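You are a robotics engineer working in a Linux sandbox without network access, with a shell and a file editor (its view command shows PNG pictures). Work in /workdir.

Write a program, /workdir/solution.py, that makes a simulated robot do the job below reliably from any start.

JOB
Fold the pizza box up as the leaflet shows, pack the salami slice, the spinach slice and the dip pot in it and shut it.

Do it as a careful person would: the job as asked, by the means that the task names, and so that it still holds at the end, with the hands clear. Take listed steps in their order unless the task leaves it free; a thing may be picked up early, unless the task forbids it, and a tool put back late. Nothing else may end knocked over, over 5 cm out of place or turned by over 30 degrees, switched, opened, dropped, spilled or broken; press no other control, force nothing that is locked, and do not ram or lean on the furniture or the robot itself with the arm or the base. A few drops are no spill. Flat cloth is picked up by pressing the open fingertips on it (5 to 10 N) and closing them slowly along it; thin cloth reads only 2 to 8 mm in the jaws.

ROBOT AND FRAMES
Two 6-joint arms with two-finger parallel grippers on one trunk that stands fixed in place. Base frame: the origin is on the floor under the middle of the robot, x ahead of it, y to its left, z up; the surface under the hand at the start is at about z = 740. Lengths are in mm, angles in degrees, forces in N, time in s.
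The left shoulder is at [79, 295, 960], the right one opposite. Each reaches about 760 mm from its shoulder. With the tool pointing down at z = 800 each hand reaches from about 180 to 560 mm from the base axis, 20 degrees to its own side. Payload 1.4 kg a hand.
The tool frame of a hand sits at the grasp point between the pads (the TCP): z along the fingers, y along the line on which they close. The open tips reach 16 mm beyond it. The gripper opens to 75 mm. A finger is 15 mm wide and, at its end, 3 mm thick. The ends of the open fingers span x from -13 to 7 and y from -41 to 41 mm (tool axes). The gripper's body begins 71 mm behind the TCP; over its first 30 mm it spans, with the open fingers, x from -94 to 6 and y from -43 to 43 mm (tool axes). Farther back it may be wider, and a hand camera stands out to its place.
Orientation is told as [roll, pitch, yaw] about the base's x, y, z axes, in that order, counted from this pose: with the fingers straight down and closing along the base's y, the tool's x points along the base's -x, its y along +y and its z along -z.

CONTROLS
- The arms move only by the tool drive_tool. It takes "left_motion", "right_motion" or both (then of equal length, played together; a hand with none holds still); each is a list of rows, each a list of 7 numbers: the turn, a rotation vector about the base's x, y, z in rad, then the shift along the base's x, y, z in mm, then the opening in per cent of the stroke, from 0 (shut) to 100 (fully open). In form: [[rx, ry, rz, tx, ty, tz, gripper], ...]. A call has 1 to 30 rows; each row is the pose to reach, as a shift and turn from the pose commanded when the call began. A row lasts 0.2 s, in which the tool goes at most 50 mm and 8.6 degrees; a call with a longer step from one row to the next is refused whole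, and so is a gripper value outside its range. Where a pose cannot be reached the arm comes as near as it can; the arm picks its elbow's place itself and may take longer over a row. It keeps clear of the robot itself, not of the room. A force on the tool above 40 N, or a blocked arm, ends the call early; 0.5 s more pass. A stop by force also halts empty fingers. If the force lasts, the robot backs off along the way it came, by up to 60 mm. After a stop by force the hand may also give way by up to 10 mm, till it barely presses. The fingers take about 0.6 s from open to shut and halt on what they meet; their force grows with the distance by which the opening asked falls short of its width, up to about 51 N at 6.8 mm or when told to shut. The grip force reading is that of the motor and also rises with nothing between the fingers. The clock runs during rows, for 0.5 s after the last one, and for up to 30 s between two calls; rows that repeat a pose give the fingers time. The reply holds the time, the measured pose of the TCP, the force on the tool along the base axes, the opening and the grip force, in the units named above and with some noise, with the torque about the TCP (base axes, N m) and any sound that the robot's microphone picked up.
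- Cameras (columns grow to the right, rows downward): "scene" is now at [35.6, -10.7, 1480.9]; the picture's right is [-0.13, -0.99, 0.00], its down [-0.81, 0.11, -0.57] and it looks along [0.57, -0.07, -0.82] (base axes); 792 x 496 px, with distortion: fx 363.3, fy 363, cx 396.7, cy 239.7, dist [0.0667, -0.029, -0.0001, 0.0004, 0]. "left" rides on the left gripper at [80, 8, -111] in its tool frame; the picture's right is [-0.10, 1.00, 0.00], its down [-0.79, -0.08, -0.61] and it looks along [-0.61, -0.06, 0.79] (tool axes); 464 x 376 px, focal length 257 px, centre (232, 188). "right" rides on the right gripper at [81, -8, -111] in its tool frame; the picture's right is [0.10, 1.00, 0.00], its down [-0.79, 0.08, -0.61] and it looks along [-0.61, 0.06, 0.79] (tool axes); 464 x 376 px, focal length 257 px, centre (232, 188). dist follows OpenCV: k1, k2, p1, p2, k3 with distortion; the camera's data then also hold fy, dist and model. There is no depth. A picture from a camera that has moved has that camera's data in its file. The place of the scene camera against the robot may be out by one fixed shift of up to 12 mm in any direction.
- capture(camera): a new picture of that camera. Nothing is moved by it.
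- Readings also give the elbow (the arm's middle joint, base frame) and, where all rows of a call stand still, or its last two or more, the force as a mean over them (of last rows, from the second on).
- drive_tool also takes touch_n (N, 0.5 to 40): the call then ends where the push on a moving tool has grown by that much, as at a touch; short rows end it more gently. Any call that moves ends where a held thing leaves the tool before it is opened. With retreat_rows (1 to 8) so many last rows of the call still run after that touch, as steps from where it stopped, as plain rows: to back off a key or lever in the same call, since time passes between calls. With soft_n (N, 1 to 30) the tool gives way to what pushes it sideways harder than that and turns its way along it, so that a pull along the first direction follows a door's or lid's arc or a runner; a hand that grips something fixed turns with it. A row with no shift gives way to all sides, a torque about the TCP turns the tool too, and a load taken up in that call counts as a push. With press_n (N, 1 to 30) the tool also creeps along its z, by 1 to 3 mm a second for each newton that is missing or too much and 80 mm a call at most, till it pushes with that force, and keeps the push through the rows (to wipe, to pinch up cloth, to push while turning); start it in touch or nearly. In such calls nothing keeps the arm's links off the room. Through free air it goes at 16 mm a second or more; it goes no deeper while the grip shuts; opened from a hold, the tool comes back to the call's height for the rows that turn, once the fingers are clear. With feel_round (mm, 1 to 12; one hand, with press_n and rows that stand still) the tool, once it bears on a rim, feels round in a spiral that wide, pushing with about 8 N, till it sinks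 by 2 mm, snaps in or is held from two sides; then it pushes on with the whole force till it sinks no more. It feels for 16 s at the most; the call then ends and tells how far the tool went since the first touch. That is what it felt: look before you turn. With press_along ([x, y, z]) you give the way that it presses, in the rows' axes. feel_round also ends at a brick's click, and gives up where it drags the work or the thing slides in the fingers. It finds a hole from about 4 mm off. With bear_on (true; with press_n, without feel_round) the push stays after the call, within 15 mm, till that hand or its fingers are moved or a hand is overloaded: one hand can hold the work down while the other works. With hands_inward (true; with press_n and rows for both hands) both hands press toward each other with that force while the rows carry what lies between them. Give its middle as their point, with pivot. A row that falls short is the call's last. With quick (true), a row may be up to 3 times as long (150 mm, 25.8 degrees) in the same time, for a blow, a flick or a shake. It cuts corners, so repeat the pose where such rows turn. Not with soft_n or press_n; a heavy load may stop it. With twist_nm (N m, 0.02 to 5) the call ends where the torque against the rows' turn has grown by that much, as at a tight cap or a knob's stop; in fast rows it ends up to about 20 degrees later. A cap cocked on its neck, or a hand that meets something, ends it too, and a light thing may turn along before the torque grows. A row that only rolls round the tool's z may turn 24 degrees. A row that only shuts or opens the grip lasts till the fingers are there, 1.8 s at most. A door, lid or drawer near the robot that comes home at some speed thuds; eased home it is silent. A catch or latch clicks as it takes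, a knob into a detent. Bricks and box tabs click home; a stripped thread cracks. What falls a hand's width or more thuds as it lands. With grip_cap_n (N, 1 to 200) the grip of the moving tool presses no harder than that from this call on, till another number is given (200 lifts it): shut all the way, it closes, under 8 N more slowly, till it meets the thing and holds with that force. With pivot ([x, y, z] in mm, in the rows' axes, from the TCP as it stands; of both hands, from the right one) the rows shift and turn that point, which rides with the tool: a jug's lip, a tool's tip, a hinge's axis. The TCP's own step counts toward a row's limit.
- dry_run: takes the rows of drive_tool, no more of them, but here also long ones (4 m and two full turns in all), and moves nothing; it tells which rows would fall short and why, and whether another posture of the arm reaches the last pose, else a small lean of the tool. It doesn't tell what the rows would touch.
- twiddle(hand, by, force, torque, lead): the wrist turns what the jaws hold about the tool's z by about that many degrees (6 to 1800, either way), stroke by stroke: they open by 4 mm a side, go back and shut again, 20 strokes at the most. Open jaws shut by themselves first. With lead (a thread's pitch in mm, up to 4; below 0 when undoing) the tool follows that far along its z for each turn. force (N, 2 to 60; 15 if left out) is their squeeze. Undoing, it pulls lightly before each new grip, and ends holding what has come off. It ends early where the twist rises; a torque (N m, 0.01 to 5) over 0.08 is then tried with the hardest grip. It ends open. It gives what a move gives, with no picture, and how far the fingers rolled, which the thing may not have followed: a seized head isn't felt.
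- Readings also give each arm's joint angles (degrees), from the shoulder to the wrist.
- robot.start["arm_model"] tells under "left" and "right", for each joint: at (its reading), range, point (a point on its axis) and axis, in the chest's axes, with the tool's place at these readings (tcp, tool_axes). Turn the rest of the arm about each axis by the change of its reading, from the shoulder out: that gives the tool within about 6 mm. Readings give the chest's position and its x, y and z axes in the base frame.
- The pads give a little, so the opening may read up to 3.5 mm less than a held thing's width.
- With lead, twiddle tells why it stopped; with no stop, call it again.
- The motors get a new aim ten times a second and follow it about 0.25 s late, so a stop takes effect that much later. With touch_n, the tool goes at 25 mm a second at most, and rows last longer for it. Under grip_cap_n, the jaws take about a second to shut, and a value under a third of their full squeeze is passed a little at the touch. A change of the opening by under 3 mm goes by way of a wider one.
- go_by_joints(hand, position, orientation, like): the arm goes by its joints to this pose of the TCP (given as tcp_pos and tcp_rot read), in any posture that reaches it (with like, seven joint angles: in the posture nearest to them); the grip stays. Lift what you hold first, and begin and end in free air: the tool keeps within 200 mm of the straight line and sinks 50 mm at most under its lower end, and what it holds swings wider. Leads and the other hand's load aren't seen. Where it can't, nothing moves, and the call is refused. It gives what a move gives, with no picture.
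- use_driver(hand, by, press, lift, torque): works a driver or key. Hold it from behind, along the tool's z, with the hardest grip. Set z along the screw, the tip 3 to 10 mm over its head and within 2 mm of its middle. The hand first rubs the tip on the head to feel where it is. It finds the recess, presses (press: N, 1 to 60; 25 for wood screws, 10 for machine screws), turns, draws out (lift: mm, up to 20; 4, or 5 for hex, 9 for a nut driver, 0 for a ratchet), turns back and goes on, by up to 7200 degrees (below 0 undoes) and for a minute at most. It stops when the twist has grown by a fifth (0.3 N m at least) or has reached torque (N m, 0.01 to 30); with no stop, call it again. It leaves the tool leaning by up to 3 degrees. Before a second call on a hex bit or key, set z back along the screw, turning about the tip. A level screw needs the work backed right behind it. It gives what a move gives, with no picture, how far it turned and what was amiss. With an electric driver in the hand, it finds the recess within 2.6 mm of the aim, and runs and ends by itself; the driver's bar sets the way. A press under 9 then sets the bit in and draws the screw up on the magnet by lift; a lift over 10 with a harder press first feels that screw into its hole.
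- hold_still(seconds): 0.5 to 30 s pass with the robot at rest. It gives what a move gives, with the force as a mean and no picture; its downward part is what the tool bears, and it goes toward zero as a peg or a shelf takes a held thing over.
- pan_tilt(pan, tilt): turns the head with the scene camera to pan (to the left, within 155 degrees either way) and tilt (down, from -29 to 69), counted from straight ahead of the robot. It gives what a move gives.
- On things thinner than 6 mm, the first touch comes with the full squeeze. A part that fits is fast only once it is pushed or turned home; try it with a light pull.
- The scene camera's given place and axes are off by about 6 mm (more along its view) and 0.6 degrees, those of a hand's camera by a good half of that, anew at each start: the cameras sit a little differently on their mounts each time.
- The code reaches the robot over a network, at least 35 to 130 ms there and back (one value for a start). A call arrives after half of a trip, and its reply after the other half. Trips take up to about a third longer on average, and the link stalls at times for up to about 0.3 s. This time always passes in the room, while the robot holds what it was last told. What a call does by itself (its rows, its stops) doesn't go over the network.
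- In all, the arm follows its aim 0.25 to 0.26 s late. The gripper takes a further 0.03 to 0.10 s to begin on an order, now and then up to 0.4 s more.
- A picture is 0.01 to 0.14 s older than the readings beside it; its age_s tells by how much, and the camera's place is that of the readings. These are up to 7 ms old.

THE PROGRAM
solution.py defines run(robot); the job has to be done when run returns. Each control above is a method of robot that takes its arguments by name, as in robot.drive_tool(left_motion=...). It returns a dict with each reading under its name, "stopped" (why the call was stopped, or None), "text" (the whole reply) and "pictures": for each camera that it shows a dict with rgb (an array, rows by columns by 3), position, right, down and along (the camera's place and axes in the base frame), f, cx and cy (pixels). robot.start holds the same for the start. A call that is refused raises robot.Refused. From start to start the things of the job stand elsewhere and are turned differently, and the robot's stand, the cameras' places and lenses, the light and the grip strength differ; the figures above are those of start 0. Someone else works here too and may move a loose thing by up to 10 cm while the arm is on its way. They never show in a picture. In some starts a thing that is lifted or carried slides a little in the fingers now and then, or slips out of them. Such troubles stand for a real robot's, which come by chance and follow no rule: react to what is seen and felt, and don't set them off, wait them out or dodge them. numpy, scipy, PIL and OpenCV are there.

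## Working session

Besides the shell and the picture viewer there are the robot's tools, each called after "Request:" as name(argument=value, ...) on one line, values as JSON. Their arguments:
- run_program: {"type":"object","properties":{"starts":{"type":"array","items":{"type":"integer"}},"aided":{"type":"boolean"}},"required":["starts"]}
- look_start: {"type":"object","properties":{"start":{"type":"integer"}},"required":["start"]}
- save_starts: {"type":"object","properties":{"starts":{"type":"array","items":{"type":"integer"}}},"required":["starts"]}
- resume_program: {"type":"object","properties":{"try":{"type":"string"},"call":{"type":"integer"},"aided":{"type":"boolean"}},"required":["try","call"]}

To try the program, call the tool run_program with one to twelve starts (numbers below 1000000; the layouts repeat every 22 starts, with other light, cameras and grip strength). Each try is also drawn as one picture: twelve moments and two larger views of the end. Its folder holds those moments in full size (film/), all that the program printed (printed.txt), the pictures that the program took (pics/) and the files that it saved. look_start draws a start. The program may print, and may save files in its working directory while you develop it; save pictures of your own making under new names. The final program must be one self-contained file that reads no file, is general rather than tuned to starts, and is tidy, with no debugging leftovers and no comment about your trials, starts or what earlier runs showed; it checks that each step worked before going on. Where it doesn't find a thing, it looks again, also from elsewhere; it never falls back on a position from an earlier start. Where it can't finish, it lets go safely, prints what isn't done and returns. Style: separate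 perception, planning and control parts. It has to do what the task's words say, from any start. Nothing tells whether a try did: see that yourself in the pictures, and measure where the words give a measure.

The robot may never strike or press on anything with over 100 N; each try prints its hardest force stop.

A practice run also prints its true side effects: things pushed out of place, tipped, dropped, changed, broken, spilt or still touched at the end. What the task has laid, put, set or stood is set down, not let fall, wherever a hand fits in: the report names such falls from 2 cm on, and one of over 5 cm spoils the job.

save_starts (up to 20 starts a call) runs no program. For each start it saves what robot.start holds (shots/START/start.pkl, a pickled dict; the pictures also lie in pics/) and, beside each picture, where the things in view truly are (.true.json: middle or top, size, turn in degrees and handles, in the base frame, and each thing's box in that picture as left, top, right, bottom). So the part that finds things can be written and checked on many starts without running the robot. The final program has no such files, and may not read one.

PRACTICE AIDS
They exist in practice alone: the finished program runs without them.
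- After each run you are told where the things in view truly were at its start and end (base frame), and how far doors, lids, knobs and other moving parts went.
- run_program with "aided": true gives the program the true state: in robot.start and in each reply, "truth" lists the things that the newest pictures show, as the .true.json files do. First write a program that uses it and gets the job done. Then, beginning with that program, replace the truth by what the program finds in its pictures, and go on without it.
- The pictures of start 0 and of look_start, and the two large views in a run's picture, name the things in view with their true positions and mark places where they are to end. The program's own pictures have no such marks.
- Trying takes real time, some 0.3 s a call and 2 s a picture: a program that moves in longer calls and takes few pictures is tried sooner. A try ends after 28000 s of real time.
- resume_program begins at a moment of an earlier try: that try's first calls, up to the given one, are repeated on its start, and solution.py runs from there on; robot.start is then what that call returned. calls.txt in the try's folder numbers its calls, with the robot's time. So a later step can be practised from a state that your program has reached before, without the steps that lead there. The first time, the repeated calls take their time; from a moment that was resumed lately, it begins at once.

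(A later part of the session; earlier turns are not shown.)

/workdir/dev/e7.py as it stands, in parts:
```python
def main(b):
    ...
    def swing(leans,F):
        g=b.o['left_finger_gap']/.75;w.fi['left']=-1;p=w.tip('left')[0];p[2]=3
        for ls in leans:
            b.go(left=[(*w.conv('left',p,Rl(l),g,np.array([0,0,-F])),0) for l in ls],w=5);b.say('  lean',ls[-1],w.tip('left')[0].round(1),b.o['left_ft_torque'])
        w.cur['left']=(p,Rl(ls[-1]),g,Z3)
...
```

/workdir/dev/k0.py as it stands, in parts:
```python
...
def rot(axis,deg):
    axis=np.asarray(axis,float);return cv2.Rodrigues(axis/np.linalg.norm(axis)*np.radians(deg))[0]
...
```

```bash
cd /workdir/dev; cat k1.py k2.py e8.py; cat mock.py; cat lg
```

```text
OFF={'left':np.array([0.54,-0.7,1.5,-2.16,1.68,0.37]),'right':np.array([-1.36,0.55,-1.33,3.6,0.18,-0.88])}
KP=np.radians([80,80,80,10,10,10.])
class W:
    """box-frame tip control; waypoint=(p,R,grip,F); finger s.fi[h] in -1,0,1 picks the controlled tip"""
    def __init__(s,b):
        s.b=b;s.upd();s.fi={h:0 for h in HANDS}
        s.cur={h:(*s.tip(h),b.g[h],np.zeros(3)) for h in HANDS}
    def upd(s):
        t=s.b.T['pizza box'];B=rot([0,0,1],t['yaw']);c=np.array([*t['centre'][:2],740.])
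        if hasattr(s,'cur'):
            s.cur={h:(B.T@(s.B@p+s.c-c),B.T@s.B@R,g,B.T@s.B@F) for h,(p,R,g,F) in s.cur.items()}
        s.B,s.c=B,c
    def finger(s,h,k):
        p,R,g,F=s.cur[h];s.cur[h]=(p+R[:,1]*(k-s.fi[h])*g*.375,R,g,F);s.fi[h]=k
    def tip(s,h):
        p,R=fk(h,ik(h,*s.b.pose(h))+OFF[h]);return s.B.T@(p+R@[0,s.fi[h]*s.b.o[h+'_finger_gap']/2,16]-s.c),s.B.T@R
    def conv(s,h,p,R,g,F):
        R=s.B@R;t=s.B@np.array(p,float)+s.c;p=t-R@[0,s.fi[h]*g*.375,16];q=ik(h,p,R)
        assert q is not None,(h,p)
        _,_,P,A=fk(h,q,True)
        return fk(h,q-OFF[h]+np.cross(A,(t-P)/1000)@(s.B@F)/KP)
    def go(s,**kw):
        hs=[h for h in HANDS if h in kw]
        for h in hs:
            way=[]
            for wp in kw[h]:
                wp=list(wp)+[None]*4
                s.cur[h]=tuple(c if n is None else np.array(n,float) for c,n in zip(s.cur[h],wp));way.append((*s.conv(h,*s.cur[h]),float(s.cur[h][2])))
            kw[h]=way
        o=s.b.go(**kw)
        for h in hs: s.b.say('     ',h[0],'cmd',np.round(s.cur[h][0]).tolist(),'tip',np.round(s.tip(h)[0],1).tolist())
        return o
    def L(s,p=None,R=None,g=None,F=None,**kw): return s.go(left=[(p,R,g,F)],**kw)
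    def R(s,p=None,R=None,g=None,F=None,**kw): return s.go(right=[(p,R,g,F)],**kw)
    def J(s,h,p,R): s.cur[h]=(np.array(p,float),R,s.cur[h][2],np.zeros(3));return s.b.joint(h,*s.conv(h,*s.cur[h]))
    def wait(s,t,h='left'): s.b.note(s.b.r.hold_still(seconds=t));s.b.tell(h)
def sd(a): return np.sin(np.radians(a))
def cd(a): return np.cos(np.radians(a))
Z3=np.zeros(3)
UP=np.array([0,0,1.])
def flap(w,h,o,e,a,L,final,tilt=0,first=52,cap=15):
    b=w.b;o=np.array([*o,0.]);e=np.array([*e,0.]);a=np.array([*a,0.])
    Rl=lambda l:rot(np.cross(e,UP),l)@frame(-UP*cd(tilt)-a*sd(tilt),a)
    P=lambda x,z:o+e*x+UP*z
    out=1 if Rl(0)[:,1]@e>0 else -1;G=lambda mm:mm/.75
    go=lambda way,**k:w.go(**{h:way},**k)
    w.finger(h,out)
    go([(P(L+10,75),Rl(-4),G(L+12),Z3)]);go([(P(L+10,12),),(P(L+10,-1),)],v=15)
    go([(P(L-4,-1),None,G(L+7))],v=3);w.upd()
    go([(None,Rl(-3),None,-15*UP)],v=8)
    b.go(**{h:[(None,None,0)]},grip_cap_n=cap)
    g=b.o[h+'_finger_gap']/.75;w.fi[h]=-out;p=w.tip(h)[0];p[2]=3
    b.go(**{h:[(*w.conv(h,p,Rl(l),g,-15*UP),0) for l in np.linspace(2,first,11)]},w=6);w.cur[h]=(p,Rl(first),g,Z3)
    go([(None,None,G(L+14),-4*UP)],grip_cap_n=200)
    go([(p,Rl(l),None,-4*UP) for l in np.linspace(first,0,9)]);w.upd()
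    t0=.64*(first+2-16);s=L*sd(t0)-1
    # fork: the edge sticks on the outer pad, the jaws shut
    w.finger(h,out);way=[]
    for t,gg in zip(np.linspace(t0,90,9),np.linspace(0,0,9)):
        way.append((P(L*cd(t)+1.5*sd(t),L*sd(t)+1.5-s),None,G(max(0,s/np.tan(np.radians(t))-2)),-4*UP))
    go(way+[way[-1]]*2)
    r=L-s
    go([(P(r*cd(t),r*sd(t)+1.5),Rl(t-90),0,-4*UP) for t in np.linspace(95,138,9)])
    t1=.64*(138-16)
    go([(P(r*cd(t),r*sd(t)+1.5),Rl(t-90),0,-2*UP) for t in np.linspace(135,t1+4,9)]+[(None,None,G(20),Z3)]*2)
    w.upd();t1=76
    # press over: inner tip pins the floor, outer finger lays the panel down
    d=L+7;s=12;r=L-s
    def st(t):
        E=np.array([L*cd(t)+1.5*sd(t)+d,L*sd(t)-1.5*cd(t)-1.5]);n=np.linalg.norm(E);l=np.degrees(np.arctan2(E[1],E[0])-np.arcsin(min(1,s/n)))
        if t<90+l: return l,np.sqrt(n*n-s*s)
        E=np.array([r*cd(t)+1.5*sd(t)+d,r*sd(t)-1.5*cd(t)-1.5]);return np.degrees(np.arctan2(E[1],E[0])),np.linalg.norm(E)
    w.finger(h,-out);l,g=st(t1)
    go([(P(-d,10),Rl(l),100),(P(-d,3),),(None,None,None,-15*UP)],v=10)
    way=[]
    for t in np.linspace(t1,final,12):
        l,g=st(t);f=430/r*np.clip((t-t1)/60,0,1);way.append((P(-d,3),Rl(l),G(min(75,g-f*sd(t-l)/7.5)),-(15+max(0,-f*cd(t))*.5)*UP))
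    go(way+way[-1:]);b.cap(h)
    go(way[::-2]+[(None,None,100),(None,None,None,Z3)])
    go([(P(-d,70),)]);w.upd();w.finger(h,0)
def hold(w,h,p,R,F=12,g=0):
    w.finger(h,0);w.go(**{h:[([*p[:2],p[2]+70],R,g,Z3)]});w.go(**{h:[([*p[:2],p[2]+12],),(p,),(None,None,None,-F*UP)]},v=12);w.upd()
def unhold(w,h):
    w.go(**{h:[(None,None,None,Z3),(w.cur[h][0]+70*UP,)]},v=15)
def ear(w,h,su,sv,final,tilt=0,r=42,z=20):
    b=w.b;o=np.array([91.5*su,93.5*sv,z]);U=np.array([su,0,0.]);V=np.array([0,sv,0.])
    R=frame(-UP*cd(tilt)+V*sd(tilt),-V);go=lambda way,**k:w.go(**{h:way},**k)
    w.finger(h,-1 if R[:,1]@U>0 else 1)
    def at(t,f=2.5):
        n=-U*cd(t)-V*sd(t);p=o+r*(V*cd(t)-U*sd(t))-n*1.5+V*6
        gap=-(p-o)@U+1.5+np.interp(t,[90,135],[20,0]) if t>90 else 65
        return (p,R,gap/.75,n*f*np.interp(t,[0,15,120,140],[0,1,1,.4]))
    p=at(0)[0]+U*25
    go([(p+60*UP,R,65/.75,Z3)]);go([(p,)],v=20)
    for ts in ([0,15,30,45],[60,75,90],[100,110,120],[130,138,146,final,final]):
        go([at(t) for t in ts],v=12);b.cap(h)
    go([at(t,0) for t in (140,120,100,80,70)]+[(at(70)[0]+60*UP,)],v=15);w.upd();w.finger(h,0)
def main(b):
    w=W(b)
    w.go(right=[([-250,-150,220],frame([.4,0,-1],[-1,0,0]),0)])
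    flap(w,'left',(91.5,0),(1,0),(0,1),49.5,156,tilt=5)
    flap(w,'left',(-91.5,0),(-1,0),(0,1),49.5,156,tilt=0)
    b.cap('scene');w.L([100,-100,100],frame([0,-.4,-1],[0,1,0]))
    hold(w,'right',[-40,40,3],frame([.3,0,-1],[-1,0,0]))
    ear(w,'left',1,-1,158,tilt=18)
    b.cap('scene')
"""offline kinematic check: python3 mock.py START | python3 mock.py RUNDIR CALL"""
import sys,os,runpy,pickle,numpy as np
sys.path.insert(0,'/workdir/dev')
from k0 import *
from util import truth
from col0 import parts,cKDTree
class Mock:
    class Refused(Exception): pass
    def __init__(s,st):
        s.start=st;s.o=dict(st)
    n=0
    def out(s):
        s.n+=1
        try:
            T={h:parts(h,np.array(s.o[h+'_tcp_pos']),Rt(s.o[h+'_tcp_rot']),s.o[h+'_finger_gap']) for h in HANDS}
            for h in HANDS:
                for k,v in T[h].items():
                    d=np.linalg.norm(np.maximum(0,np.maximum([-65,-405,798]-v,v-[160,405,893])),axis=1).min()
                    if d<12: print(s.n,'BEAM',h,k,int(d))
            d=cKDTree(np.vstack(list(T['left'].values()))).query(np.vstack(list(T['right'].values())))[0].min()
            if d<10: print(s.n,'HANDS',int(d))
        except TypeError: print(s.n,'no ik')
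        s.o=dict(s.o,text='',stopped=None);return s.o
    def drive_tool(s,**k):
        for h in HANDS:
            if h+'_motion' in k:
                r=k[h+'_motion'][-1];s.o=dict(s.o)
                s.o[h+'_tcp_pos']=list(np.array(s.o[h+'_tcp_pos'])+r[3:6]);s.o[h+'_tcp_rot']=list(rpy(Ro.from_rotvec(r[:3]).as_matrix()@Rt(s.o[h+'_tcp_rot'])));s.o[h+'_finger_gap']=r[6]*.75
        return s.out()
    def go_by_joints(s,hand,position,orientation,like=None):
        s.o=dict(s.o);s.o[hand+'_tcp_pos']=position;s.o[hand+'_tcp_rot']=orientation
        if margin(hand,position,Rt(orientation))<0: print('JOINT UNREACHABLE',hand,np.round(like))
        return s.out()
    def capture(s,camera): return dict(s.out(),pictures={camera:None})
    def __getattr__(s,n): return lambda **k:s.out()
if len(sys.argv)==2:
    i=int(sys.argv[1]);st=pickle.load(open(f'/workdir/shots/{i}/start.pkl','rb'));st['truth']=list(truth(i).values())
else:
    import glob
    L=pickle.load(open(glob.glob(f'/workdir/runs/{int(sys.argv[1]):03d}_*')[0]+'/log.pkl','rb'));e=[e for e in L if e['n']==int(sys.argv[2])][0];st=dict(e['last'] or e['o'],text='')
os.chdir('/tmp')
try: runpy.run_path('/workdir/solution.py')['run'](Mock(st))
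finally:
    L=open('/tmp/log.txt').read().split('\n')
    for k,l in enumerate(L):
        if 'UNREACH' in l: print(l[:200],'@',L[k+1][:4],L[k+2][:50])
print('mock done')
#!/usr/bin/env python3
import sys,glob,re
R=sorted(glob.glob('/workdir/runs/*'))[-1] if len(sys.argv)<2 or sys.argv[1]=='-' else glob.glob(f'/workdir/runs/{int(sys.argv[1]):03d}_*')[0]
s=open(R+'/log.txt').read()
s=re.sub(r'\.0\b','',s).replace(', ',',').replace('-0,','0,').replace('-0]','0]');s=re.sub(r'\n      [lr] cmd',' cmd',s)
last=None
for l in s.split('\n'):
    m=re.search(r'\| \[[^\]]*\] \S+ \S+',l)
    if m:
        if m.group(0)==last: l=l.replace(last,'|')
        last=m.group(0)
    print(l)
```

```bash
cd /workdir/dev; cat col0.py util.py mont.py; cat fit0.py cal0.py
```

```text
from k0 import *
import re
from scipy.spatial import cKDTree
def cyl(a,b,r,n=12):
    a,b=np.array(a,float),np.array(b,float);F=frame(b-a,[.3,.5,.7]);t=np.linspace(0,2*np.pi,n,endpoint=False)
    ring=np.c_[np.cos(t),np.sin(t)]@F[:,:2].T
    return np.vstack([a+(b-a)*s+ring*r for s in np.linspace(0,1,int(np.linalg.norm(b-a)/12)+2)]+[a+ring*r/2,b+ring*r/2,a,b])
def boxp(x,y,z,d=10):
    return np.array(np.meshgrid(*[np.linspace(a,b,int((b-a)/d)+2) for a,b in(x,y,z)])).reshape(3,-1).T
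def parts(h,p,R,g=0):
    q=ik(h,p,R);_,_,P,A=fk(h,q,True);F=[]
    for z in np.linspace(16,-68,13):
        x0=np.interp(-z,[-16,-6,14,34,46,54],[-6,-14,-30,-51,-72,-94]);t=np.interp(-z,[-16,10,30,52],[2.5,7,14,22])
        for x in np.linspace(x0,6,int((6-x0)/10)+2): F+=[[x,s*(g/2+k*t),z] for s in(-1,1) for k in(0,1)]
    T={'finger':np.array(F),'plate':boxp((-94,6),(-40,40),(-88,-71)),'motor':cyl([-44,0,-88],[-44,0,-195],29),'cam':boxp((76,100),(8*SIDE[h]-11,8*SIDE[h]+11),(-130,-105)),'stalk':cyl([-15,0,-122],[78,8*SIDE[h],-120],4,4)}
    T={k:v@R.T+p for k,v in T.items()};a5=A[4]*SIDE[h]
    T['m5']=cyl(P[4]+a5*35,P[4]+a5*95,30);T['m4']=cyl(P[3]-A[3]*38,P[3]+A[3]*38,32);T['fore']=cyl(P[2],P[3],35)
    return T
if __name__=='__main__':
    D=pickle.load(open('../runs/010_start2/dry.pkl','rb'));Lf=parts('left',np.array([400,50,900.]),Rt([0,0,-30]));K={k:cKDTree(v) for k,v in Lf.items()}
    from collections import defaultdict
    res=defaultdict(list)
    for kind,a,c,R,t in D:
        m=re.search(r'row 2: the arm would meet the (\S+ \S+); short by (\S+) mm',t)
        if 'row 1' in t: continue
        if m: p=c+unit(a-c)*float(m.group(2));ps=[p]
        elif 'every' in t: ps=np.linspace(a,c,12)
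        else: continue
        best=(1e9,)
        for p in ps:
            T=parts('right',p,R)
            if kind=='body': d={k:np.linalg.norm(np.maximum(0,np.maximum([-65,-405,833]-v,v-[160,405,893])),axis=1).min() for k,v in T.items()}
            else: d={tuple(sorted((k,j))):K[j].query(v)[0].min() for k,v in T.items() for j in K}
            k=min(d,key=d.get);best=min(best,(d[k],k,T[k][T[k][:,0].argmin()].round().astype(int).tolist()[::2] if kind=='body' else 0))
        res[kind,bool(m),best[1] if m else ''].append((int(best[0]),*best[2]) if kind=='body' and m and best[1]=='cam' else int(best[0]))
    for k,v in sorted(res.items(),key=str): print(k,str(sorted(v)).replace(' ',''))
import json,pickle,numpy as np,cv2
from PIL import Image
def loadpic(f):
    f=f.replace('.png','').replace('.json','')
    c=json.load(open(f+'.json'));c['rgb']=np.array(Image.open(f+'.png').convert('RGB'));return c
def proj(c,P):
    R=np.array([c['right'],c['down'],c['along']]);q=(np.asarray(P,float)-c['position'])@R.T
    x,y=q[...,0]/q[...,2],q[...,1]/q[...,2]
    if c.get('dist') is not None:
        k1,k2,p1,p2,k3=c['dist'];r=x*x+y*y;g=1+k1*r+k2*r*r+k3*r**3
        x,y=x*g+2*p1*x*y+p2*(r+2*x*x),y*g+p1*(r+2*y*y)+2*p2*x*y
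    return np.stack([c['f']*x+c['cx'],c.get('fy',c['f'])*y+c['cy']],-1)
def truth(i):
    T={}
    for c in ['scene','left','right']:
        for t in json.load(open(f'/workdir/shots/{i}/pics/000_{c}.true.json'))['things']: T[t['name']]=t
    return T
def rect(c,ctr,yaw,u,v,z=743,s=2.):
    U,V=np.meshgrid(np.arange(u[0],u[1],1/s),np.arange(v[0],v[1],1/s),indexing='ij')
    a=np.radians(yaw);P=np.stack([ctr[0]+U*np.cos(a)-V*np.sin(a),ctr[1]+U*np.sin(a)+V*np.cos(a),0*U+z],-1)
    m=proj(c,P).astype(np.float32)
    return cv2.remap(c['rgb'],m[...,0],m[...,1],cv2.INTER_CUBIC)
import sys
from PIL import Image, ImageDraw
def mont(files,cols,scale,out='/tmp/a.png',crop=None):
    ims=[Image.open(f).convert('RGB') for f in files]
    if crop: ims=[i.crop(crop) if i.width>700 else i for i in ims]
    ims=[i.resize((int(i.width*scale),int(i.height*scale)),Image.LANCZOS) for i in ims]
    rows=[list(zip(ims,files))[k:k+cols] for k in range(0,len(ims),cols)]
    W=max(sum(i.width for i,_ in r) for r in rows);H=sum(max(i.height for i,_ in r) for r in rows)
    M=Image.new('RGB',(W,H));y=0
    for r in rows:
        x=0
        for i,f in r:
            ImageDraw.Draw(i).text((3,3),f.split('/')[-1][:-4],fill='red');M.paste(i,(x,y));x+=i.width
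        y+=max(i.height for i,_ in r)
    M.save(out);print(M.size)
if __name__=='__main__':
    a=sys.argv[1:];crop=None
    if a[0].startswith('c'): crop=tuple(map(int,a.pop(0)[1:].split(',')))
    mont(a[2:],int(a[0]),float(a[1]),crop=crop)
from util import *
from k0 import *
from scipy.ndimage import map_coordinates,gaussian_filter
from scipy.optimize import least_squares
HALF=[(0,-199.5),(33,-199.5),(33,-202),(68,-202),(68,-199.5),(86,-199.5),(89,-152.5),(89,-145.5),(93,-145.5),(94,-153.5),(128,-153.5),(139.5,-133),(139.5,-93.5),(141,-93.5),(141,93.5),(139.5,93.5),(139.5,128),(128,148.5),(94,148.5),(89,149),(100,154),(112,167),(121,181),(128,196),(128,308),(88,322),(88,329),(82,329),(71,369),(0,369)]
OUT=np.array(HALF+[(-u,v) for u,v in HALF[::-1]],float)
def samples():
    P=[];N=[];I=[]
    for k,(a,b) in enumerate(zip(OUT,np.roll(OUT,-1,0))):
        L=np.linalg.norm(b-a)
        if L<12: continue
        t=(b-a)/L
        for s in np.arange(3,L-2.9,3.): P.append(a+t*s);N.append([t[1],-t[0]]);I.append(k)
    return np.array(P),np.array(N),np.array(I)
SP,SN,SI=samples()
def adj(c,x):
    R=np.array([c['right'],c['down'],c['along']]).T;R=Ro.from_rotvec(np.radians(x[:3])).as_matrix()@R
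    d=dict(c);d.update(right=R[:,0],down=R[:,1],along=R[:,2],position=np.array(c['position'])+x[3:]);return d
def fit(c,ctr,yaw):
    im=c['rgb'].astype(np.float32);g=cv2.GaussianBlur(im,(0,0),.7)
    B=rot([0,0,1],yaw);P=np.c_[SP,np.zeros(len(SP))]@B.T+[ctr[0],ctr[1],743];N=np.c_[SN,np.zeros(len(SP))]@B.T
    P=P.copy();near=((c['position']-P)*N).sum(1)>0;P[near,2]=741.5
    x=np.zeros(6)
    for rad in [30,20,10,5,3,3]:
        cc=adj(c,x);p=proj(cc,P);t=proj(cc,P+np.cross([0,0,1],N))-p;t/=np.linalg.norm(t,axis=1)[:,None];n=np.c_[t[:,1],-t[:,0]];n*=np.sign(((proj(cc,P+N)-p)*n).sum(1))[:,None]
        s=np.arange(-rad-3,rad+3.1,.5);q=(p[:,None]+n[:,None]*s[None,:,None]).astype(np.float32)
        pr=cv2.remap(g,q[...,0]-.5,q[...,1]-.5,cv2.INTER_LINEAR,borderValue=(0,0,0))
        bl=pr[...,2];red=(pr[...,0]-pr[...,2])/(pr.sum(-1)+1)
        sc=(bl[:,5:-7]-bl[:,7:-5])*((red[:,12:]-red[:,:-12])>.08)*(pr[:,:-12,2]>110)
        k=sc.argmax(1);ar=np.arange(len(k));ok=(sc.max(1)>6)&(k>0)&(k<sc.shape[1]-1)&((P-cc['position'])@cc['along']>30);k=np.clip(k,1,sc.shape[1]-2)
        a,b_,d=sc[ar,k-1],sc[ar,k],sc[ar,k+1];off=s[6:-6][k]+.5*np.clip((a-d)/(2*(a-2*b_+d)-1e-6),-.5,.5);m=p+n*off[:,None]
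        f=lambda x:np.r_[((proj(adj(c,x),P[ok])-m[ok])*n[ok]).sum(1),x[:3]/5,x[3:]/15]
        r=least_squares(f,x,loss='cauchy',f_scale=max(rad/5,.5));x=r.x
    res=r.fun[:-6];mm=-res/((proj(adj(c,x),P[ok]+N[ok])-proj(adj(c,x),P[ok]))*n[ok]).sum(1)
    return x,ok,res,mm,near
if __name__=='__main__':
    import sys
    L=pickle.load(open(sys.argv[1]+'/log.pkl','rb'));b=[t for t in L[0]['o']['truth'] if t['name']=='pizza box'][0]
    out=[];E=[];ims=[]
    for e in L[13:]:
        for h,c in e['o'].get('pictures',{}).items():
            if h=='scene':continue
            x,ok,res,mm,near=fit(c,b['centre'],b['yaw']);o=e['last'] or e['o']
            p=np.array(o[h+'_tcp_pos']);R=Rt(o[h+'_tcp_rot']);D=Ro.from_rotvec(np.radians(x[:3])).as_matrix()
            tip=p+R[:,2]*16;dt=D@(tip-c['position'])+c['position']+x[3:]-tip
            print(e['n'],h,ok.sum(),round(np.median(abs(res)),2),'rot',np.round(x[:3],1),'toolax',np.round(R.T@x[:3],1),'tip',np.round(dt,1),np.round(np.delete(o[h+'_joint angles'],2)).astype(int))
            out.append((h,np.delete(o[h+'_joint angles'],2),{k:v for k,v in c.items() if k!='rgb'},x,np.median(abs(res)),ok.sum()))
            if np.median(abs(res))<.6: E+=list(zip(SI[ok],mm,near[ok]));ims.append(rect(adj(c,x)|dict(cx=231.5,cy=187.5),b['centre'],b['yaw'],(-160,160),(-240,400),s=2.4))
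    pickle.dump(out,open(sys.argv[1]+'/cal.pkl','wb'))
    E=np.array(E);print([(tuple(OUT[int(k)].astype(int).tolist()),round(float(np.median(E[E[:,0]==k,1])),1)) for k in np.unique(E[:,0])])
    A=np.array(ims,np.float32);A[A.max(-1)<85]=np.nan
    Image.fromarray(np.nan_to_num(np.nanmean(A,0)).astype(np.uint8)).save('/tmp/a.png')
from fit0 import *
import sys
D=pickle.load(open(sys.argv[1]+'/cal.pkl','rb'))
def grav(h,q):
    p,R,P,A=fk(h,q,True)
    ms=[(1.4,(P[1]+P[2])/2,1),(1.0,(P[2]+P[3])/2,2),(.47,(P[3]+P[4])/2,3),(.4,P[4]+R[:,2]*20,4),(.7,P[4]+R[:,2]*75,5)]
    return np.array([sum(np.cross(c-P[j],[0,0,-9.81e-3*m])@A[j] for m,c,l in ms if l>=j) for j in range(6)])
np.set_printoptions(suppress=True,linewidth=200)
for h in HANDS:
    d=[e for e in D if e[0]==h and e[4]<.28]
    def f(y,w):
        r=[]
        for _,q,c,x,_,_ in d:
            p0,R0_=fk(h,q);Rc=np.array([c['right'],c['down'],c['along']]).T
            mp=R0_.T@(c['position']-p0)+y[6:9];mR=Ro.from_rotvec(np.radians(y[9:12])).as_matrix()@R0_.T@Rc
            dq=y[:6].copy();dq[1:5]+=y[12:16]*grav(h,q)[1:5]
            p,R=fk(h,q+dq);t=adj(c,x);Rtrue=np.array([t['right'],t['down'],t['along']]).T@mR.T
            r.append(np.r_[t['position']-Rtrue@mp-p,np.degrees(Ro.from_matrix(Rtrue@R.T).as_rotvec())*3])
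        return np.r_[np.ravel(r),y*w]
    for name,wg in(('nograv',1e3),('grav',.5)):
        w=np.r_[[.3]*6,[.2]*3,[1.]*3,[wg]*4]
        r=least_squares(f,np.zeros(16),args=(w,));e=r.fun[:-16].reshape(-1,6)
        print(h,name,np.round(r.x,2),'rms',np.round(e.std(0)/[1,1,1,3,3,3],2))
```

View /workdir/start0/pics/000_scene.png

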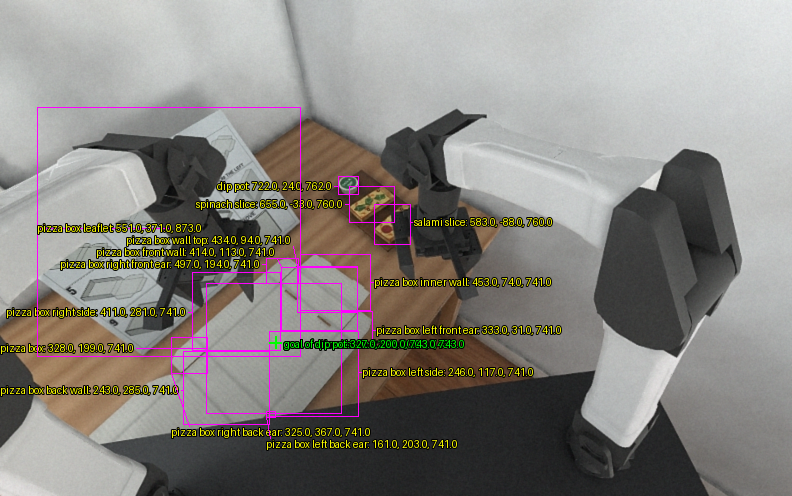

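```bash
cd /workdir/dev; sed -i 's/tilt=18/tilt=28/' e8.py; cat k0.py k1.py k2.py e8.py > ../solution.py; python3 mock.py 2; ls ../runs ../pics
```

```text
mock done
../pics:

../runs:
003_start21
004_start2
005_start2
006_start2
007_start2
008_start2
009_start2
010_start2
011_start2
012_start2
013_start2
```

Request:
run_program(starts=[2], aided=true)

```text
start 2: the program ran to its end; ended at 98 s after 49 calls; force stops 0; side effects: pizza box is still touched; picture: runs/014_start2/film.png
truly, at the start (base frame, mm): pizza box middle [393.0, 113.0, 741.0], turned 47.0 degrees; salami slice middle [577.0, -106.0, 760.0], turned -117.0 degrees; pizza box inside top [391.0, 114.0, 743.0], turned 47.0 degrees; spinach slice middle [655.0, -151.0, 760.0], turned -123.0 degrees; dip pot middle [734.0, -191.0, 762.0], turned -110.0 degrees; pizza box left front ear middle [402.0, -56.0, 741.0], turned to -0.0 degrees (shut 90.0, open 0.0); pizza box left back ear middle [225.0, 111.0, 741.0], turned to 0.0 degrees (shut 90.0, open 0.0); pizza box left side middle [313.0, 28.0, 741.0], turned to 0.0 degrees (shut 90.0, open 0.0); pizza box back wall middle [304.0, 196.0, 741.0], turned to -0.0 degrees (shut 90.0, open 0.0); pizza box left lid wing middle [144.0, 200.0, 741.0], turned to 0.0 degrees (shut 90.0, open 0.0); pizza box inner wall middle [521.0, -8.0, 741.0], turned to 0.0 degrees (shut 90.0, open 0.0); pizza box wall top middle [501.0, 10.0, 741.0], turned to -0.0 degrees (shut 90.0, open 0.0); pizza box front wall middle [481.0, 30.0, 741.0], turned to -0.0 degrees (shut 90.0, open 0.0); pizza box lid middle [220.0, 275.0, 741.0], turned to 0.0 degrees (shut 90.0, open 0.0); pizza box right back ear middle [384.0, 280.0, 741.0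], turned to 0.0 degrees (shut 90.0, open 0.0); pizza box right side middle [472.0, 197.0, 741.0], turned to 0.0 degrees (shut 90.0, open 0.0)
truly, at the end (base frame, mm): pizza box middle [393.0, 119.0, 741.0], turned 48.0 degrees; salami slice middle [577.0, -106.0, 760.0], turned -117.0 degrees; pizza box inside top [391.0, 120.0, 743.0], turned 48.0 degrees; spinach slice middle [655.0, -151.0, 760.0], turned -123.0 degrees; dip pot middle [734.0, -191.0, 762.0], turned -110.0 degrees; pizza box left side middle [326.0, 44.0, 765.0], turned to 69.2 degrees (shut 90.0, open 0.0); pizza box back wall middle [302.0, 200.0, 742.0], turned to 0.1 degrees (shut 90.0, open 0.0); pizza box right front ear middle [561.0, 124.0, 743.0], turned to -0.3 degrees (shut 90.0, open 0.0); pizza box left back ear middle [235.0, 125.0, 764.0], turned to -1.2 degrees (shut 90.0, open 0.0); pizza box front wall middle [483.0, 38.0, 742.0], turned to 0.5 degrees (shut 90.0, open 0.0); pizza box wall top middle [504.0, 20.0, 742.0], turned to -0.1 degrees (shut 90.0, open 0.0); pizza box right side middle [470.0, 206.0, 744.0], turned to 5.0 degrees (shut 90.0, open 0.0); pizza box inner wall middle [524.0, 1.0, 742.0], turned to -0.0 degrees (shut 90.0, open 0.0); pizza box left front ear middle [417.0, -38.0, 764.0], turned to -1.2 degrees (shut 90.0, open 0.0); pizza box right back ear middle [380.0, 286.0, 744.0], turned to 0.1 degrees (shut 90.0, open 0.0); pizza box lid middle [216.0, 277.0, 742.0], turned to -0.2 degrees (shut 90.0, open 0.0)
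truly, parts that move: pizza box left front ear turns from 90 (shut) to 0 (open) degrees: -0 at the start, -1.3 to 0.1 on the way, -1.2 at the end; pizza box left back ear turns from 90 (shut) to 0 (open) degrees: 0 at the start, -1.3 to 0.1 on the way, -1.2 at the end; pizza box left side turns from 90 (shut) to 0 (open) degrees: 0 at the start, 0 to 136.5 on the way, 69.2 at the end; pizza box back wall turns from 90 (shut) to 0 (open) degrees: -0 at the start, -0 to 0.3 on the way, 0.1 at the end; pizza box left lid wing turns from 90 (shut) to 0 (open) degrees: 0 at the start, 0 to 0.1 on the way, 0.1 at the end; pizza box inner wall turns from 90 (shut) to 0 (open) degrees: 0 at the start, 0 to 0 on the way, -0 at the end; pizza box wall top turns from 90 (shut) to 0 (open) degrees: -0 at the start, -0.1 to -0 on the way, -0.1 at the end; pizza box front wall turns from 90 (shut) to 0 (open) degrees: -0 at the start, -0 to 0.5 on the way, 0.5 at the end
```

```bash
cd /workdir/dev; ./lg; ls ../runs/014_start2 ../runs/014_start2/pics ../runs/014_start2/film
```

```text
1 r F [1,1,1] g 0 | [393,113,741] 47 0  cmd [-250,-150,220] tip [-249.8,-149.8,219.3]
2 l F [-6,1,0] g 66.1 |  cmd [151,0,75] tip [152.3,0.1,75.7]
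3 l F [-2,0,1] g 60.9 |  cmd [151,0,-1] tip [150.7,-0.2,2.6]
4 l F [-1,-1,0] g 56.8 | [392,112,742] 47 0  cmd [137,0,-1] tip [139.9,0.5,-0.2]
5 l F [-1,2,14] g 56.8 | [392,112,741] 47 0  cmd [138,0,-1] tip [140.2,1.1,-2.5]
6 l F [1,2,13] g 53.9 | 
7 l F [-1,2,10] g 0 | rs=5
8 l F [2,1,2] g 63.2 | [391,111,741] 47 0 rs=5 cmd [86,1,3] tip [89,1.6,4.4]
9 l F [4,0,1] g 63.5 | [391,111,741] 46 0 rs=5 cmd [86,1,3] tip [89.4,1.9,1.9]
10 l F [2,0,0] g 0 | [375,97,741] 44 0 rs=5 cmd [93,0,32] tip [88.6,6.1,20.2]
11 l F [0,0,1] g 0 | rs=5 cmd [69,0,22] tip [62.2,3.7,8.4]
12 l F [-3,0,0] g 20 | rs=5 cmd [96,0,31] tip [96.6,1.4,29.3]
13 l F [2,-2,14] g 73.9 | rs=5 cmd [35,0,3] tip [33.5,-0.1,1.9]
14 l F [-1,0,18] g 24.9 | [378,99,741] 44 0 rs=5 cmd [35,0,3] tip [36.4,0.1,1.4]
16 l F [-5,3,1] g 74.8 | rs=5 cmd [35,0,3] tip [37.8,1.7,4]
17 l F [2,-2,-2] g 74.8 | rs=5 cmd [35,0,70] tip [36.3,-2.9,66.3]
18 l F [0,-1,1] g 61.2 | rs=5 cmd [-151,0,75] tip [-148,-0.6,79.4]
19 l F [0,1,4] g 60.9 | rs=5 cmd [-151,0,-1] tip [-149.8,-2.2,1.6]
20 l F [-1,0,-2] g 56.8 | rs=5 cmd [-137,0,-1] tip [-139.5,-2.3,1.8]
21 l F [1,-2,16] g 56.8 | rs=5 cmd [-137,0,-1] tip [-139.5,-2.3,0.5]
22 l F [-2,-2,15] g 43.5 | [378,98,741] 44 0 rs=5
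23 l F [-3,1,16] g 43.5 | ls=53 rs=5
24 l F [-3,0,6] g 62.9 | [379,100,741] 45 0 ls=17 rs=5 cmd [-94,-2,3] tip [-94.5,-4.6,6.5]
25 l F [0,0,4] g 63.2 | ls=17 rs=5 cmd [-94,-2,3] tip [-95.1,-5.4,5.1]
26 l F [0,-2,7] g 2.3 | [380,99,741] 45 0 ls=86 rs=5 cmd [-93,0,32] tip [-92.8,-5.5,39.2]
27 l F [-3,1,7] g 2 | [379,100,741] 45 0 lfe=-1 lbe=-1 ls=136 rs=5 cmd [-69,0,22] tip [-65.2,-4.2,28.7]
28 l F [0,-2,0] g 20 | [382,103,741] 46 0 lfe=-1 lbe=-1 ls=72 rs=5 cmd [-96,0,31] tip [-98.2,-0.9,31.4]
29 l F [2,-1,13] g 74.8 | [386,109,741] 46 0 lfe=-1 lbe=-1 ls=68 rs=5 cmd [-35,0,3] tip [-38.6,-0.6,2.2]
30 l F [0,-3,17] g 24.1 | [391,115,741] 48 0 lfe=-1 lbe=-1 ls=119 rs=5 cmd [-35,0,3] tip [-49.2,-1.6,1.5]
32 l F [5,-4,-1] g 74.8 | [392,119,741] 48 0 lfe=-1 lbe=-1 ls=69 rs=5 cmd [-35,0,3] tip [-44.5,-0.4,4.8]
33 l F [-5,2,-1] g 74.8 | [393,119,742] 48 0 lfe=-1 lbe=-1 ls=69 rs=5 cmd [-35,0,70] tip [-38.5,1.1,69.3]
35 l F [7,-2,0] g 74.8 | lfe=-1 lbe=-1 ls=69 rs=5 cmd [100,-100,100] tip [95.2,-104.3,100.9]
36 r F [-3,-6,0] g 0 | lfe=-1 lbe=-1 ls=69 rs=5 cmd [-40,40,73] tip [-42.9,39.9,77.3]
37 r F [0,0,13] g 0 | [393,119,741] 48 0 lfe=-1 lbe=-1 ls=69 rs=5 cmd [-40,40,3] tip [-40.7,39.9,8.4]
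38 l F [-11,4,-1] g 65 | lfe=-1 lbe=-1 ls=69 rs=5 cmd [118,-142,80] tip [116.7,-141.4,83.3]
39 l F [2,-1,1] g 65 | lfe=-1 lbe=-1 ls=69 rs=5 cmd [118,-142,20] tip [120.3,-143.7,24.5]
40 l F [6,0,0] g 65 | lfe=-1 lbe=-1 ls=69 rs=5 cmd [63,-130,20] tip [49.1,-113.2,10.8]
42 l F [3,-2,-1] g 65 | lfe=-1 lbe=-1 ls=69 rs=5 cmd [50,-101,20] tip [44.1,-81.4,8.7]
44 l F [1,-1,0] g 45.2 | lfe=-1 lbe=-1 ls=69 rs=5 cmd [54,-80,20] tip [57.7,-65,10.9]
46 l F [1,-1,-1] g 18.3 | lfe=-1 lbe=-1 ls=69 rs=5 cmd [74,-61,20] tip [79.4,-59.8,17.5]
48 l F [0,1,-2] g 65.2 | lfe=-1 lbe=-1 ls=69 rs=5 cmd [53,-115,80] tip [52.5,-113.7,78]

../runs/014_start2:
calls.txt
film
film.png
log.pkl
log.txt
pics
printed.txt
solution.py

../runs/014_start2/film:
00_0s.png
01_16s.png
02_23s.png
03_34s.png
04_45s.png
05_54s.png
06_65s.png
07_71s.png
08_78s.png
09_91s.png
10_98s.png
11_98s.png

../runs/014_start2/pics:
000_left.json
000_left.png
000_right.json
000_right.png
000_scene.json
000_scene.png
020_left.json
020_left.png
042_left.json
042_left.png
046_scene.json
046_scene.png
054_left.json
054_left.png
057_left.json
057_left.png
059_left.json
059_left.png
061_left.json
061_left.png
064_scene.json
064_scene.png
```

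View /workdir/runs/014_start2/film.png

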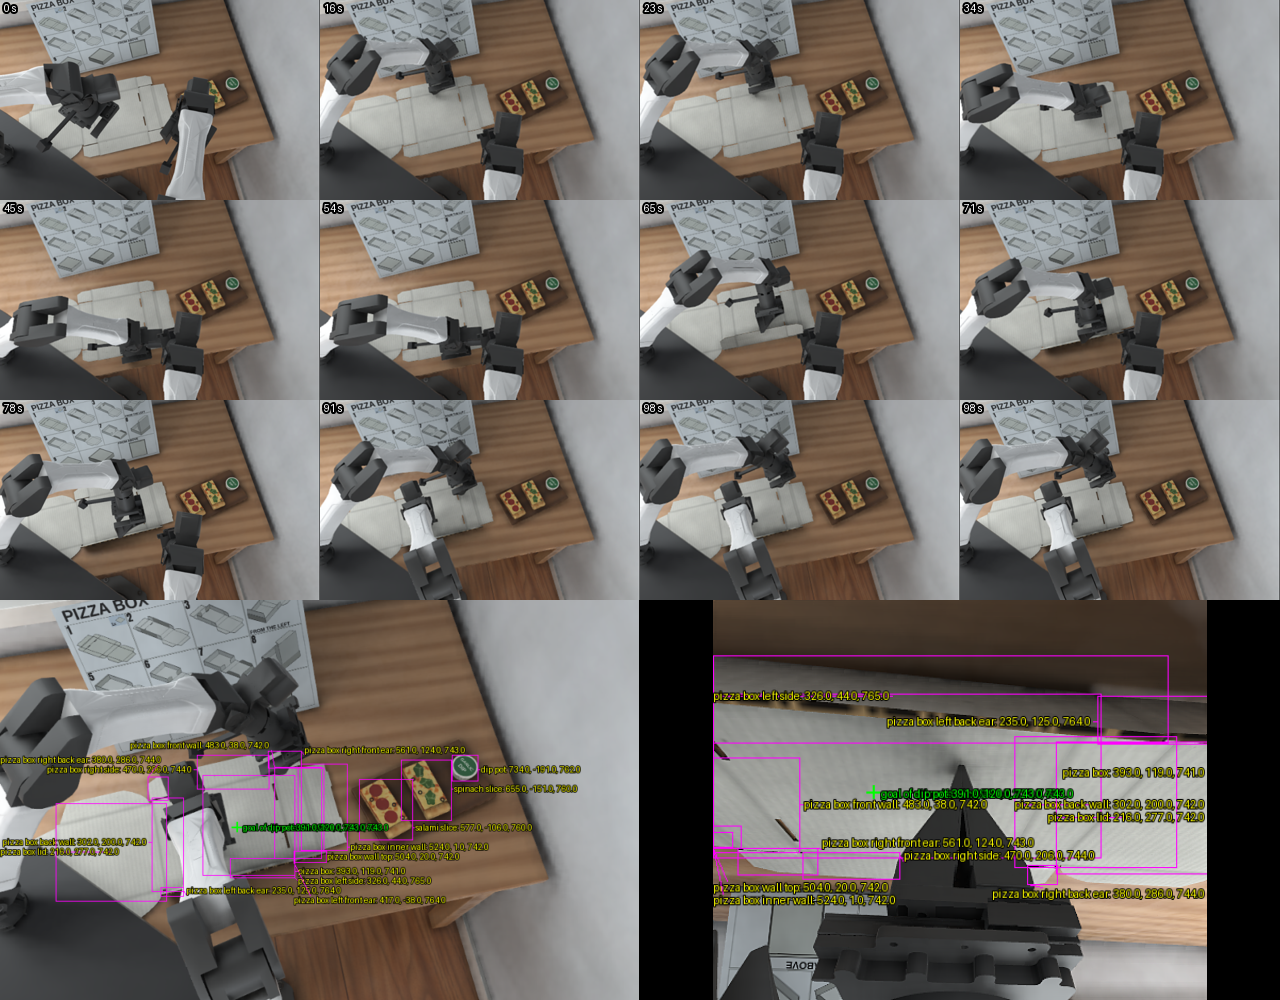

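```bash
cd /workdir/dev; cat > /tmp/t.py <<'E'
import pickle,numpy as np,sys
sys.path.insert(0,'/workdir/dev')
from k0 import *
for r in ['013','014']:
  L=pickle.load(open(f'/workdir/runs/{r}_start2/log.pkl','rb'))
  for e in L:
    o=e['o']
    if 'left_ft_torque' not in o: continue
    T={t['name'].replace('pizza box ',''):t for t in o.get('truth') or []}
    B=rot([0,0,1],46)
    if r=='014' and not 20<e['n']<33: continue
    print(e['n'],np.round(B.T@o['left_wrist_force'],0),np.round(B.T@o['left_ft_torque'],2),o['left_finger_gap'],o['left_gripper_force'],[T[k]['now'] for k in('left side','right side') if k in T])
print(L[0]['o']['truth'][0]);print([t for t in L[0]['o']['truth'] if 'lid' in t['name'] or 'inside' in t['name']])
E
python3 /tmp/t.py; cat e7.py; ls ../runs/003_start21/pics ../runs/004_start2/pics | head -60
```

```text
0 [-0. -1. -0.] [-0.01 -0.03  0.  ] 75.1 0.1 [0.0, 0.0]
1 [-3.  5. -0.] [0.   0.   0.03] 75.1 0.0 [0.0, 0.0]
2 [-2.  2.  1.] [ 0.08 -0.02 -0.02] 75.1 0.1 [0.0, 0.0]
4 [ 0. -0.  1.] [ 0.01 -0.04 -0.02] 57.1 0.3 [0.0, -0.0]
5 [ 1. -1. 15.] [ 0.02 -0.35 -0.03] 57.1 0.0 [0.0, 0.0]
7 [ 3.  1. 13.] [-0.03  0.09 -0.03] 47.6 10.4 [-0.0, 0.1]
9 [ 2. -2. 13.] [0.   0.45 0.  ] 46.1 9.7 [-0.0, 17.6]
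10 [ 2. -1. 14.] [0.02 0.44 0.05] 44.1 14.6 [-0.0, 27.2]
11 [ 2. -1. 13.] [ 0.01  0.39 -0.08] 44.1 15.3 [-0.0, 36.8]
12 [ 2.  0. 14.] [-0.04  0.38  0.05] 44.1 14.8 [-0.0, 46.8]
14 [-0. -1.  2.] [-0.04 -0.05 -0.03] 74.8 0.0 [-0.0, 19.0]
15 [ 1. -1.  2.] [-0.01 -0.03  0.04] 74.8 0.0 [-0.0, 19.0]
16 [-1.  1.  1.] [-0.03 -0.04  0.04] 75.1 0.1 [-0.0, 19.0]
17 [ 1.  2. 10.] [-0.06  0.35  0.03] 65.5 0.1 [-0.0, 19.0]
18 [-1.  0. 10.] [0.   0.25 0.01] 45.8 7.3 [-0.0, 19.1]
20 [ 2. -2. 11.] [0.04 0.3  0.04] 44.7 10.5 [-0.0, 33.8]
21 [-1.  1. 12.] [-0.06  0.38  0.  ] 44.1 7.6 [-0.0, 48.6]
22 [-0.  0. 13.] [-0.02  0.3   0.1 ] 42.9 9.2 [-0.0, 64.3]
24 [-1.  1.  2.] [-0.04  0.03  0.08] 74.5 0.1 [-0.0, 29.9]
25 [-0. -1.  3.] [-0.04  0.01  0.03] 74.5 0.0 [-0.0, 29.9]
26 [-3.  4.  4.] [ 0.07  0.09 -0.01] 74.8 0.0 [-0.0, 29.9]
27 [ 0. -1.  7.] [ 0.04  0.13 -0.01] 74.8 0.1 [-0.0, 29.9]
28 [ 2.  2. 18.] [-0.21  0.17 -0.04] 2.6 15.2 [0.0, 88.3]
30 [-1.  3. 15.] [-0.15  0.13 -0.05] 2.6 15.0 [0.0, 88.5]
31 [-0.  5. 15.] [-0.12  0.12 -0.07] 2.6 15.1 [0.0, 88.6]
32 [-2.  2.  4.] [0.03 0.06 0.01] 37.7 0.4 [0.0, 48.7]
33 [-0.  4.  0.] [-0.03  0.   -0.07] 37.7 0.1 [0.0, 48.7]
34 [-0. -0. -1.] [ 0.    0.   -0.02] 37.7 0.0 [0.0, 48.7]
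35 [ 0. -1.  2.] [ 0.26  0.17 -0.05] 2.0 51.1 [0.1, 89.6]
36 [0. 1. 8.] [-0.6   0.1  -0.15] 2.0 51.1 [0.1, 104.1]
37 [ 1. -0.  8.] [-0.17  0.15 -0.14] 2.0 51.1 [0.1, 104.1]
38 [-2. -0.  2.] [ 0.03 -0.01  0.03] 37.1 0.2 [0.1, 56.9]
39 [ 3. -3. -2.] [ 0.01 -0.   -0.02] 37.1 0.0 [0.1, 56.9]
40 [ 1. -0. -1.] [-0.02  0.02  0.  ] 37.1 0.3 [0.1, 56.9]
41 [ 2. -2.  1.] [ 0.04  0.13 -0.07] 2.0 51.0 [0.2, 89.4]
42 [-0. -2.  5.] [0.37 0.16 0.13] 2.0 50.8 [0.2, 118.5]
43 [0. 1. 8.] [0.1  0.18 0.01] 2.0 50.8 [0.2, 118.5]
44 [-2.  1.  3.] [-0.03  0.03  0.04] 37.1 0.8 [0.2, 65.2]
45 [-0.  0. -1.] [-0.05  0.01 -0.02] 37.1 0.1 [0.2, 65.2]
46 [ 1.  0. -0.] [-0.06  0.04 -0.02] 37.1 0.1 [0.2, 65.2]
47 [ 1. -1.  0.] [ 0.08  0.08 -0.06] 2.0 51.5 [0.2, 89.7]
48 [-2.  0. 12.] [0.48 1.04 0.4 ] 2.3 51.6 [0.2, 131.0]
49 [-1. -0. 12.] [0.52 0.96 0.4 ] 2.3 51.0 [0.2, 131.0]
50 [-1.  1.  5.] [-0.03  0.04  0.05] 37.1 0.0 [0.2, 73.0]
51 [ 1. -0. -2.] [-0.06  0.04 -0.01] 37.1 0.0 [0.2, 73.0]
52 [ 1. -0. -0.] [-0.02 -0.02  0.  ] 37.1 0.1 [0.2, 73.0]
53 [ 1. -1. -0.] [ 0.06  0.08 -0.09] 2.0 50.5 [0.2, 89.2]
54 [-1.  1. -1.] [-0.05 -0.01  0.01] 37.1 0.0 [0.2, 73.1]
55 [-1.  1.  1.] [-0.01  0.01  0.01] 37.1 0.1 [0.2, 73.1]
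21 [-1. -2. 16.] [0.01 0.42 0.01] 56.8 0.0 [0.0, 5.0]
22 [-3. -0. 15.] [ 0.   -0.19 -0.01] 43.5 10.8 [0.2, 5.0]
23 [-1.  3. 16.] [-0.1  -0.32 -0.07] 43.5 9.7 [53.3, 5.0]
24 [-2.  3.  6.] [ 0.01 -0.04  0.01] 62.9 0.1 [17.0, 5.0]
25 [-0.  0.  4.] [ 0.01 -0.05 -0.04] 63.2 0.0 [17.0, 5.0]
26 [-1. -1.  7.] [-0.07 -0.18  0.18] 2.3 51.2 [86.1, 5.0]
27 [-2.  3.  7.] [ 0.15 -0.12  0.07] 2.0 50.9 [136.5, 5.0]
28 [-1. -1.  0.] [ 0.03 -0.    0.  ] 20.0 0.2 [71.9, 5.0]
29 [ 0. -2. 13.] [ 0.01 -0.35 -0.09] 74.8 0.1 [67.6, 5.0]
30 [-2. -2. 17.] [-0.08 -0.01 -0.06] 24.1 0.1 [118.7, 5.0]
32 [ 1. -6. -1.] [-0.07 -0.01 -0.08] 74.8 0.1 [69.2, 5.0]
{'name': 'pizza box', 'centre': [393.0, 113.0, 741.0], 'size': [183.0, 193.0, 3.0], 'yaw': 47.0, 'tilt': 0, 'foot_top_z': [740.0, 743.0]}
[{'name': 'pizza box inside', 'top': [391.0, 114.0, 743.0], 'size': [156.0, 156.0], 'yaw': 47.0}, {'name': 'pizza box left lid wing', 'centre': [144.0, 200.0, 741.0], 'handles': [[127.0, 197.0, 741.0]], 'moves': 'turns', 'axis': [-0.73, 0.68, 0.0], 'pivot': [160.0, 212.0, 741.0], 'now': 0.0, 'shut_open': [90.0, 0.0]}, {'name': 'pizza box lid', 'centre': [220.0, 275.0, 741.0], 'moves': 'turns', 'axis': [0.68, 0.73, 0.0], 'pivot': [286.0, 212.0, 741.0], 'now': 0.0, 'shut_open': [90.0, 0.0]}]
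def main(b):
    w=W(b)
    def Rl(lean): return rot([0,1,0],-lean)@frame([0,-.25,-1],[0,1,0])
    w.go(left=[([115,0,80],Rl(-4),100)],right=[([-250,-150,220],frame([.4,0,-1],[-1,0,0]),0)])
    w.finger('left',1)
    w.go(left=[([152,0,15],),([152,0,-1],)],v=15);b.cap('left')
    w.L([137,0,-1],g=76,v=3);w.upd()
    w.L(R=Rl(-3),F=[0,0,-15],v=8);b.cap('left')
    b.go(left=[(None,None,0)],grip_cap_n=15);b.cap('left')
    def swing(leans,F):
        g=b.o['left_finger_gap']/.75;w.fi['left']=-1;p=w.tip('left')[0];p[2]=3
        for ls in leans:
            b.go(left=[(*w.conv('left',p,Rl(l),g,np.array([0,0,-F])),0) for l in ls],w=5);b.say('  lean',ls[-1],w.tip('left')[0].round(1),b.o['left_ft_torque'])
        w.cur['left']=(p,Rl(ls[-1]),g,Z3)
    swing([[5,10,15],[20,25],[30,35],[40,45]],15);b.cap('left')
    w.L(g=100,F=[0,0,-3]);w.wait(3);w.upd()
    w.go(left=[([84,0,3],Rl(l),100,[0,0,-3]) for l in (35,25,15,5,0)])
    w.L(F=[0,0,-12],g=80);b.go(left=[(None,None,0)],grip_cap_n=12);b.cap('left')
    swing([[5,10,15],[20,25,30],[35,40,45]],12);b.cap('left')
    w.L(g=100,F=[0,0,-3]);w.wait(3);w.upd()
    w.go(left=[([84,0,3],Rl(l),100,[0,0,-3]) for l in (35,25,15,5,0)])
    w.L(F=[0,0,-8],grip_cap_n=200)
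    w.go(left=[([88,0,3],None,g) for g in range(90,-1,-10)]);b.cap('left')
    for top in (0,15,30,45):
        w.go(left=[([88,0,3],Rl(l),0,[0,0,-5]) for l in np.linspace(0,top,5)]);w.wait(1)
        w.go(left=[([88,0,3],Rl(0),0),(None,None,50),(None,None,50)]);w.L([75,0,6],F=Z3);w.wait(5);w.L([88,0,4],g=0)
    w.L([75,0,6],g=50);w.wait(30)
../runs/003_start21/pics:
000_left.json
000_left.png
000_right.json
000_right.png
000_scene.json
000_scene.png
003_left.json
003_left.png
006_left.json
006_left.png
008_scene.json
008_scene.png

../runs/004_start2/pics:
000_left.json
000_left.png
000_right.json
000_right.png
000_scene.json
000_scene.png
003_right.json
003_right.png
006_right.json
006_right.png
007_left.json
007_left.png
009_right.json
009_right.png
010_left.json
010_left.png
012_right.json
012_right.png
017_left.json
017_left.png
020_left.json
020_left.png
022_left.json
022_left.png
025_left.json
025_left.png
027_left.json
027_left.png
029_left.json
029_left.png
032_left.json
032_left.png
034_left.json
034_left.png
036_left.json
036_left.png
039_left.json
039_left.png
041_left.json
041_left.png
044_left.json
044_left.png
046_left.json
046_left.png
049_left.json
```

```bash
cd /workdir/dev; python3 mont.py 2 1.5 ../runs/003_start21/pics/003_left.png ../runs/003_start21/pics/006_left.png ../runs/003_start21/pics/008_scene.png
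```

```text
(1392, 1308)
```

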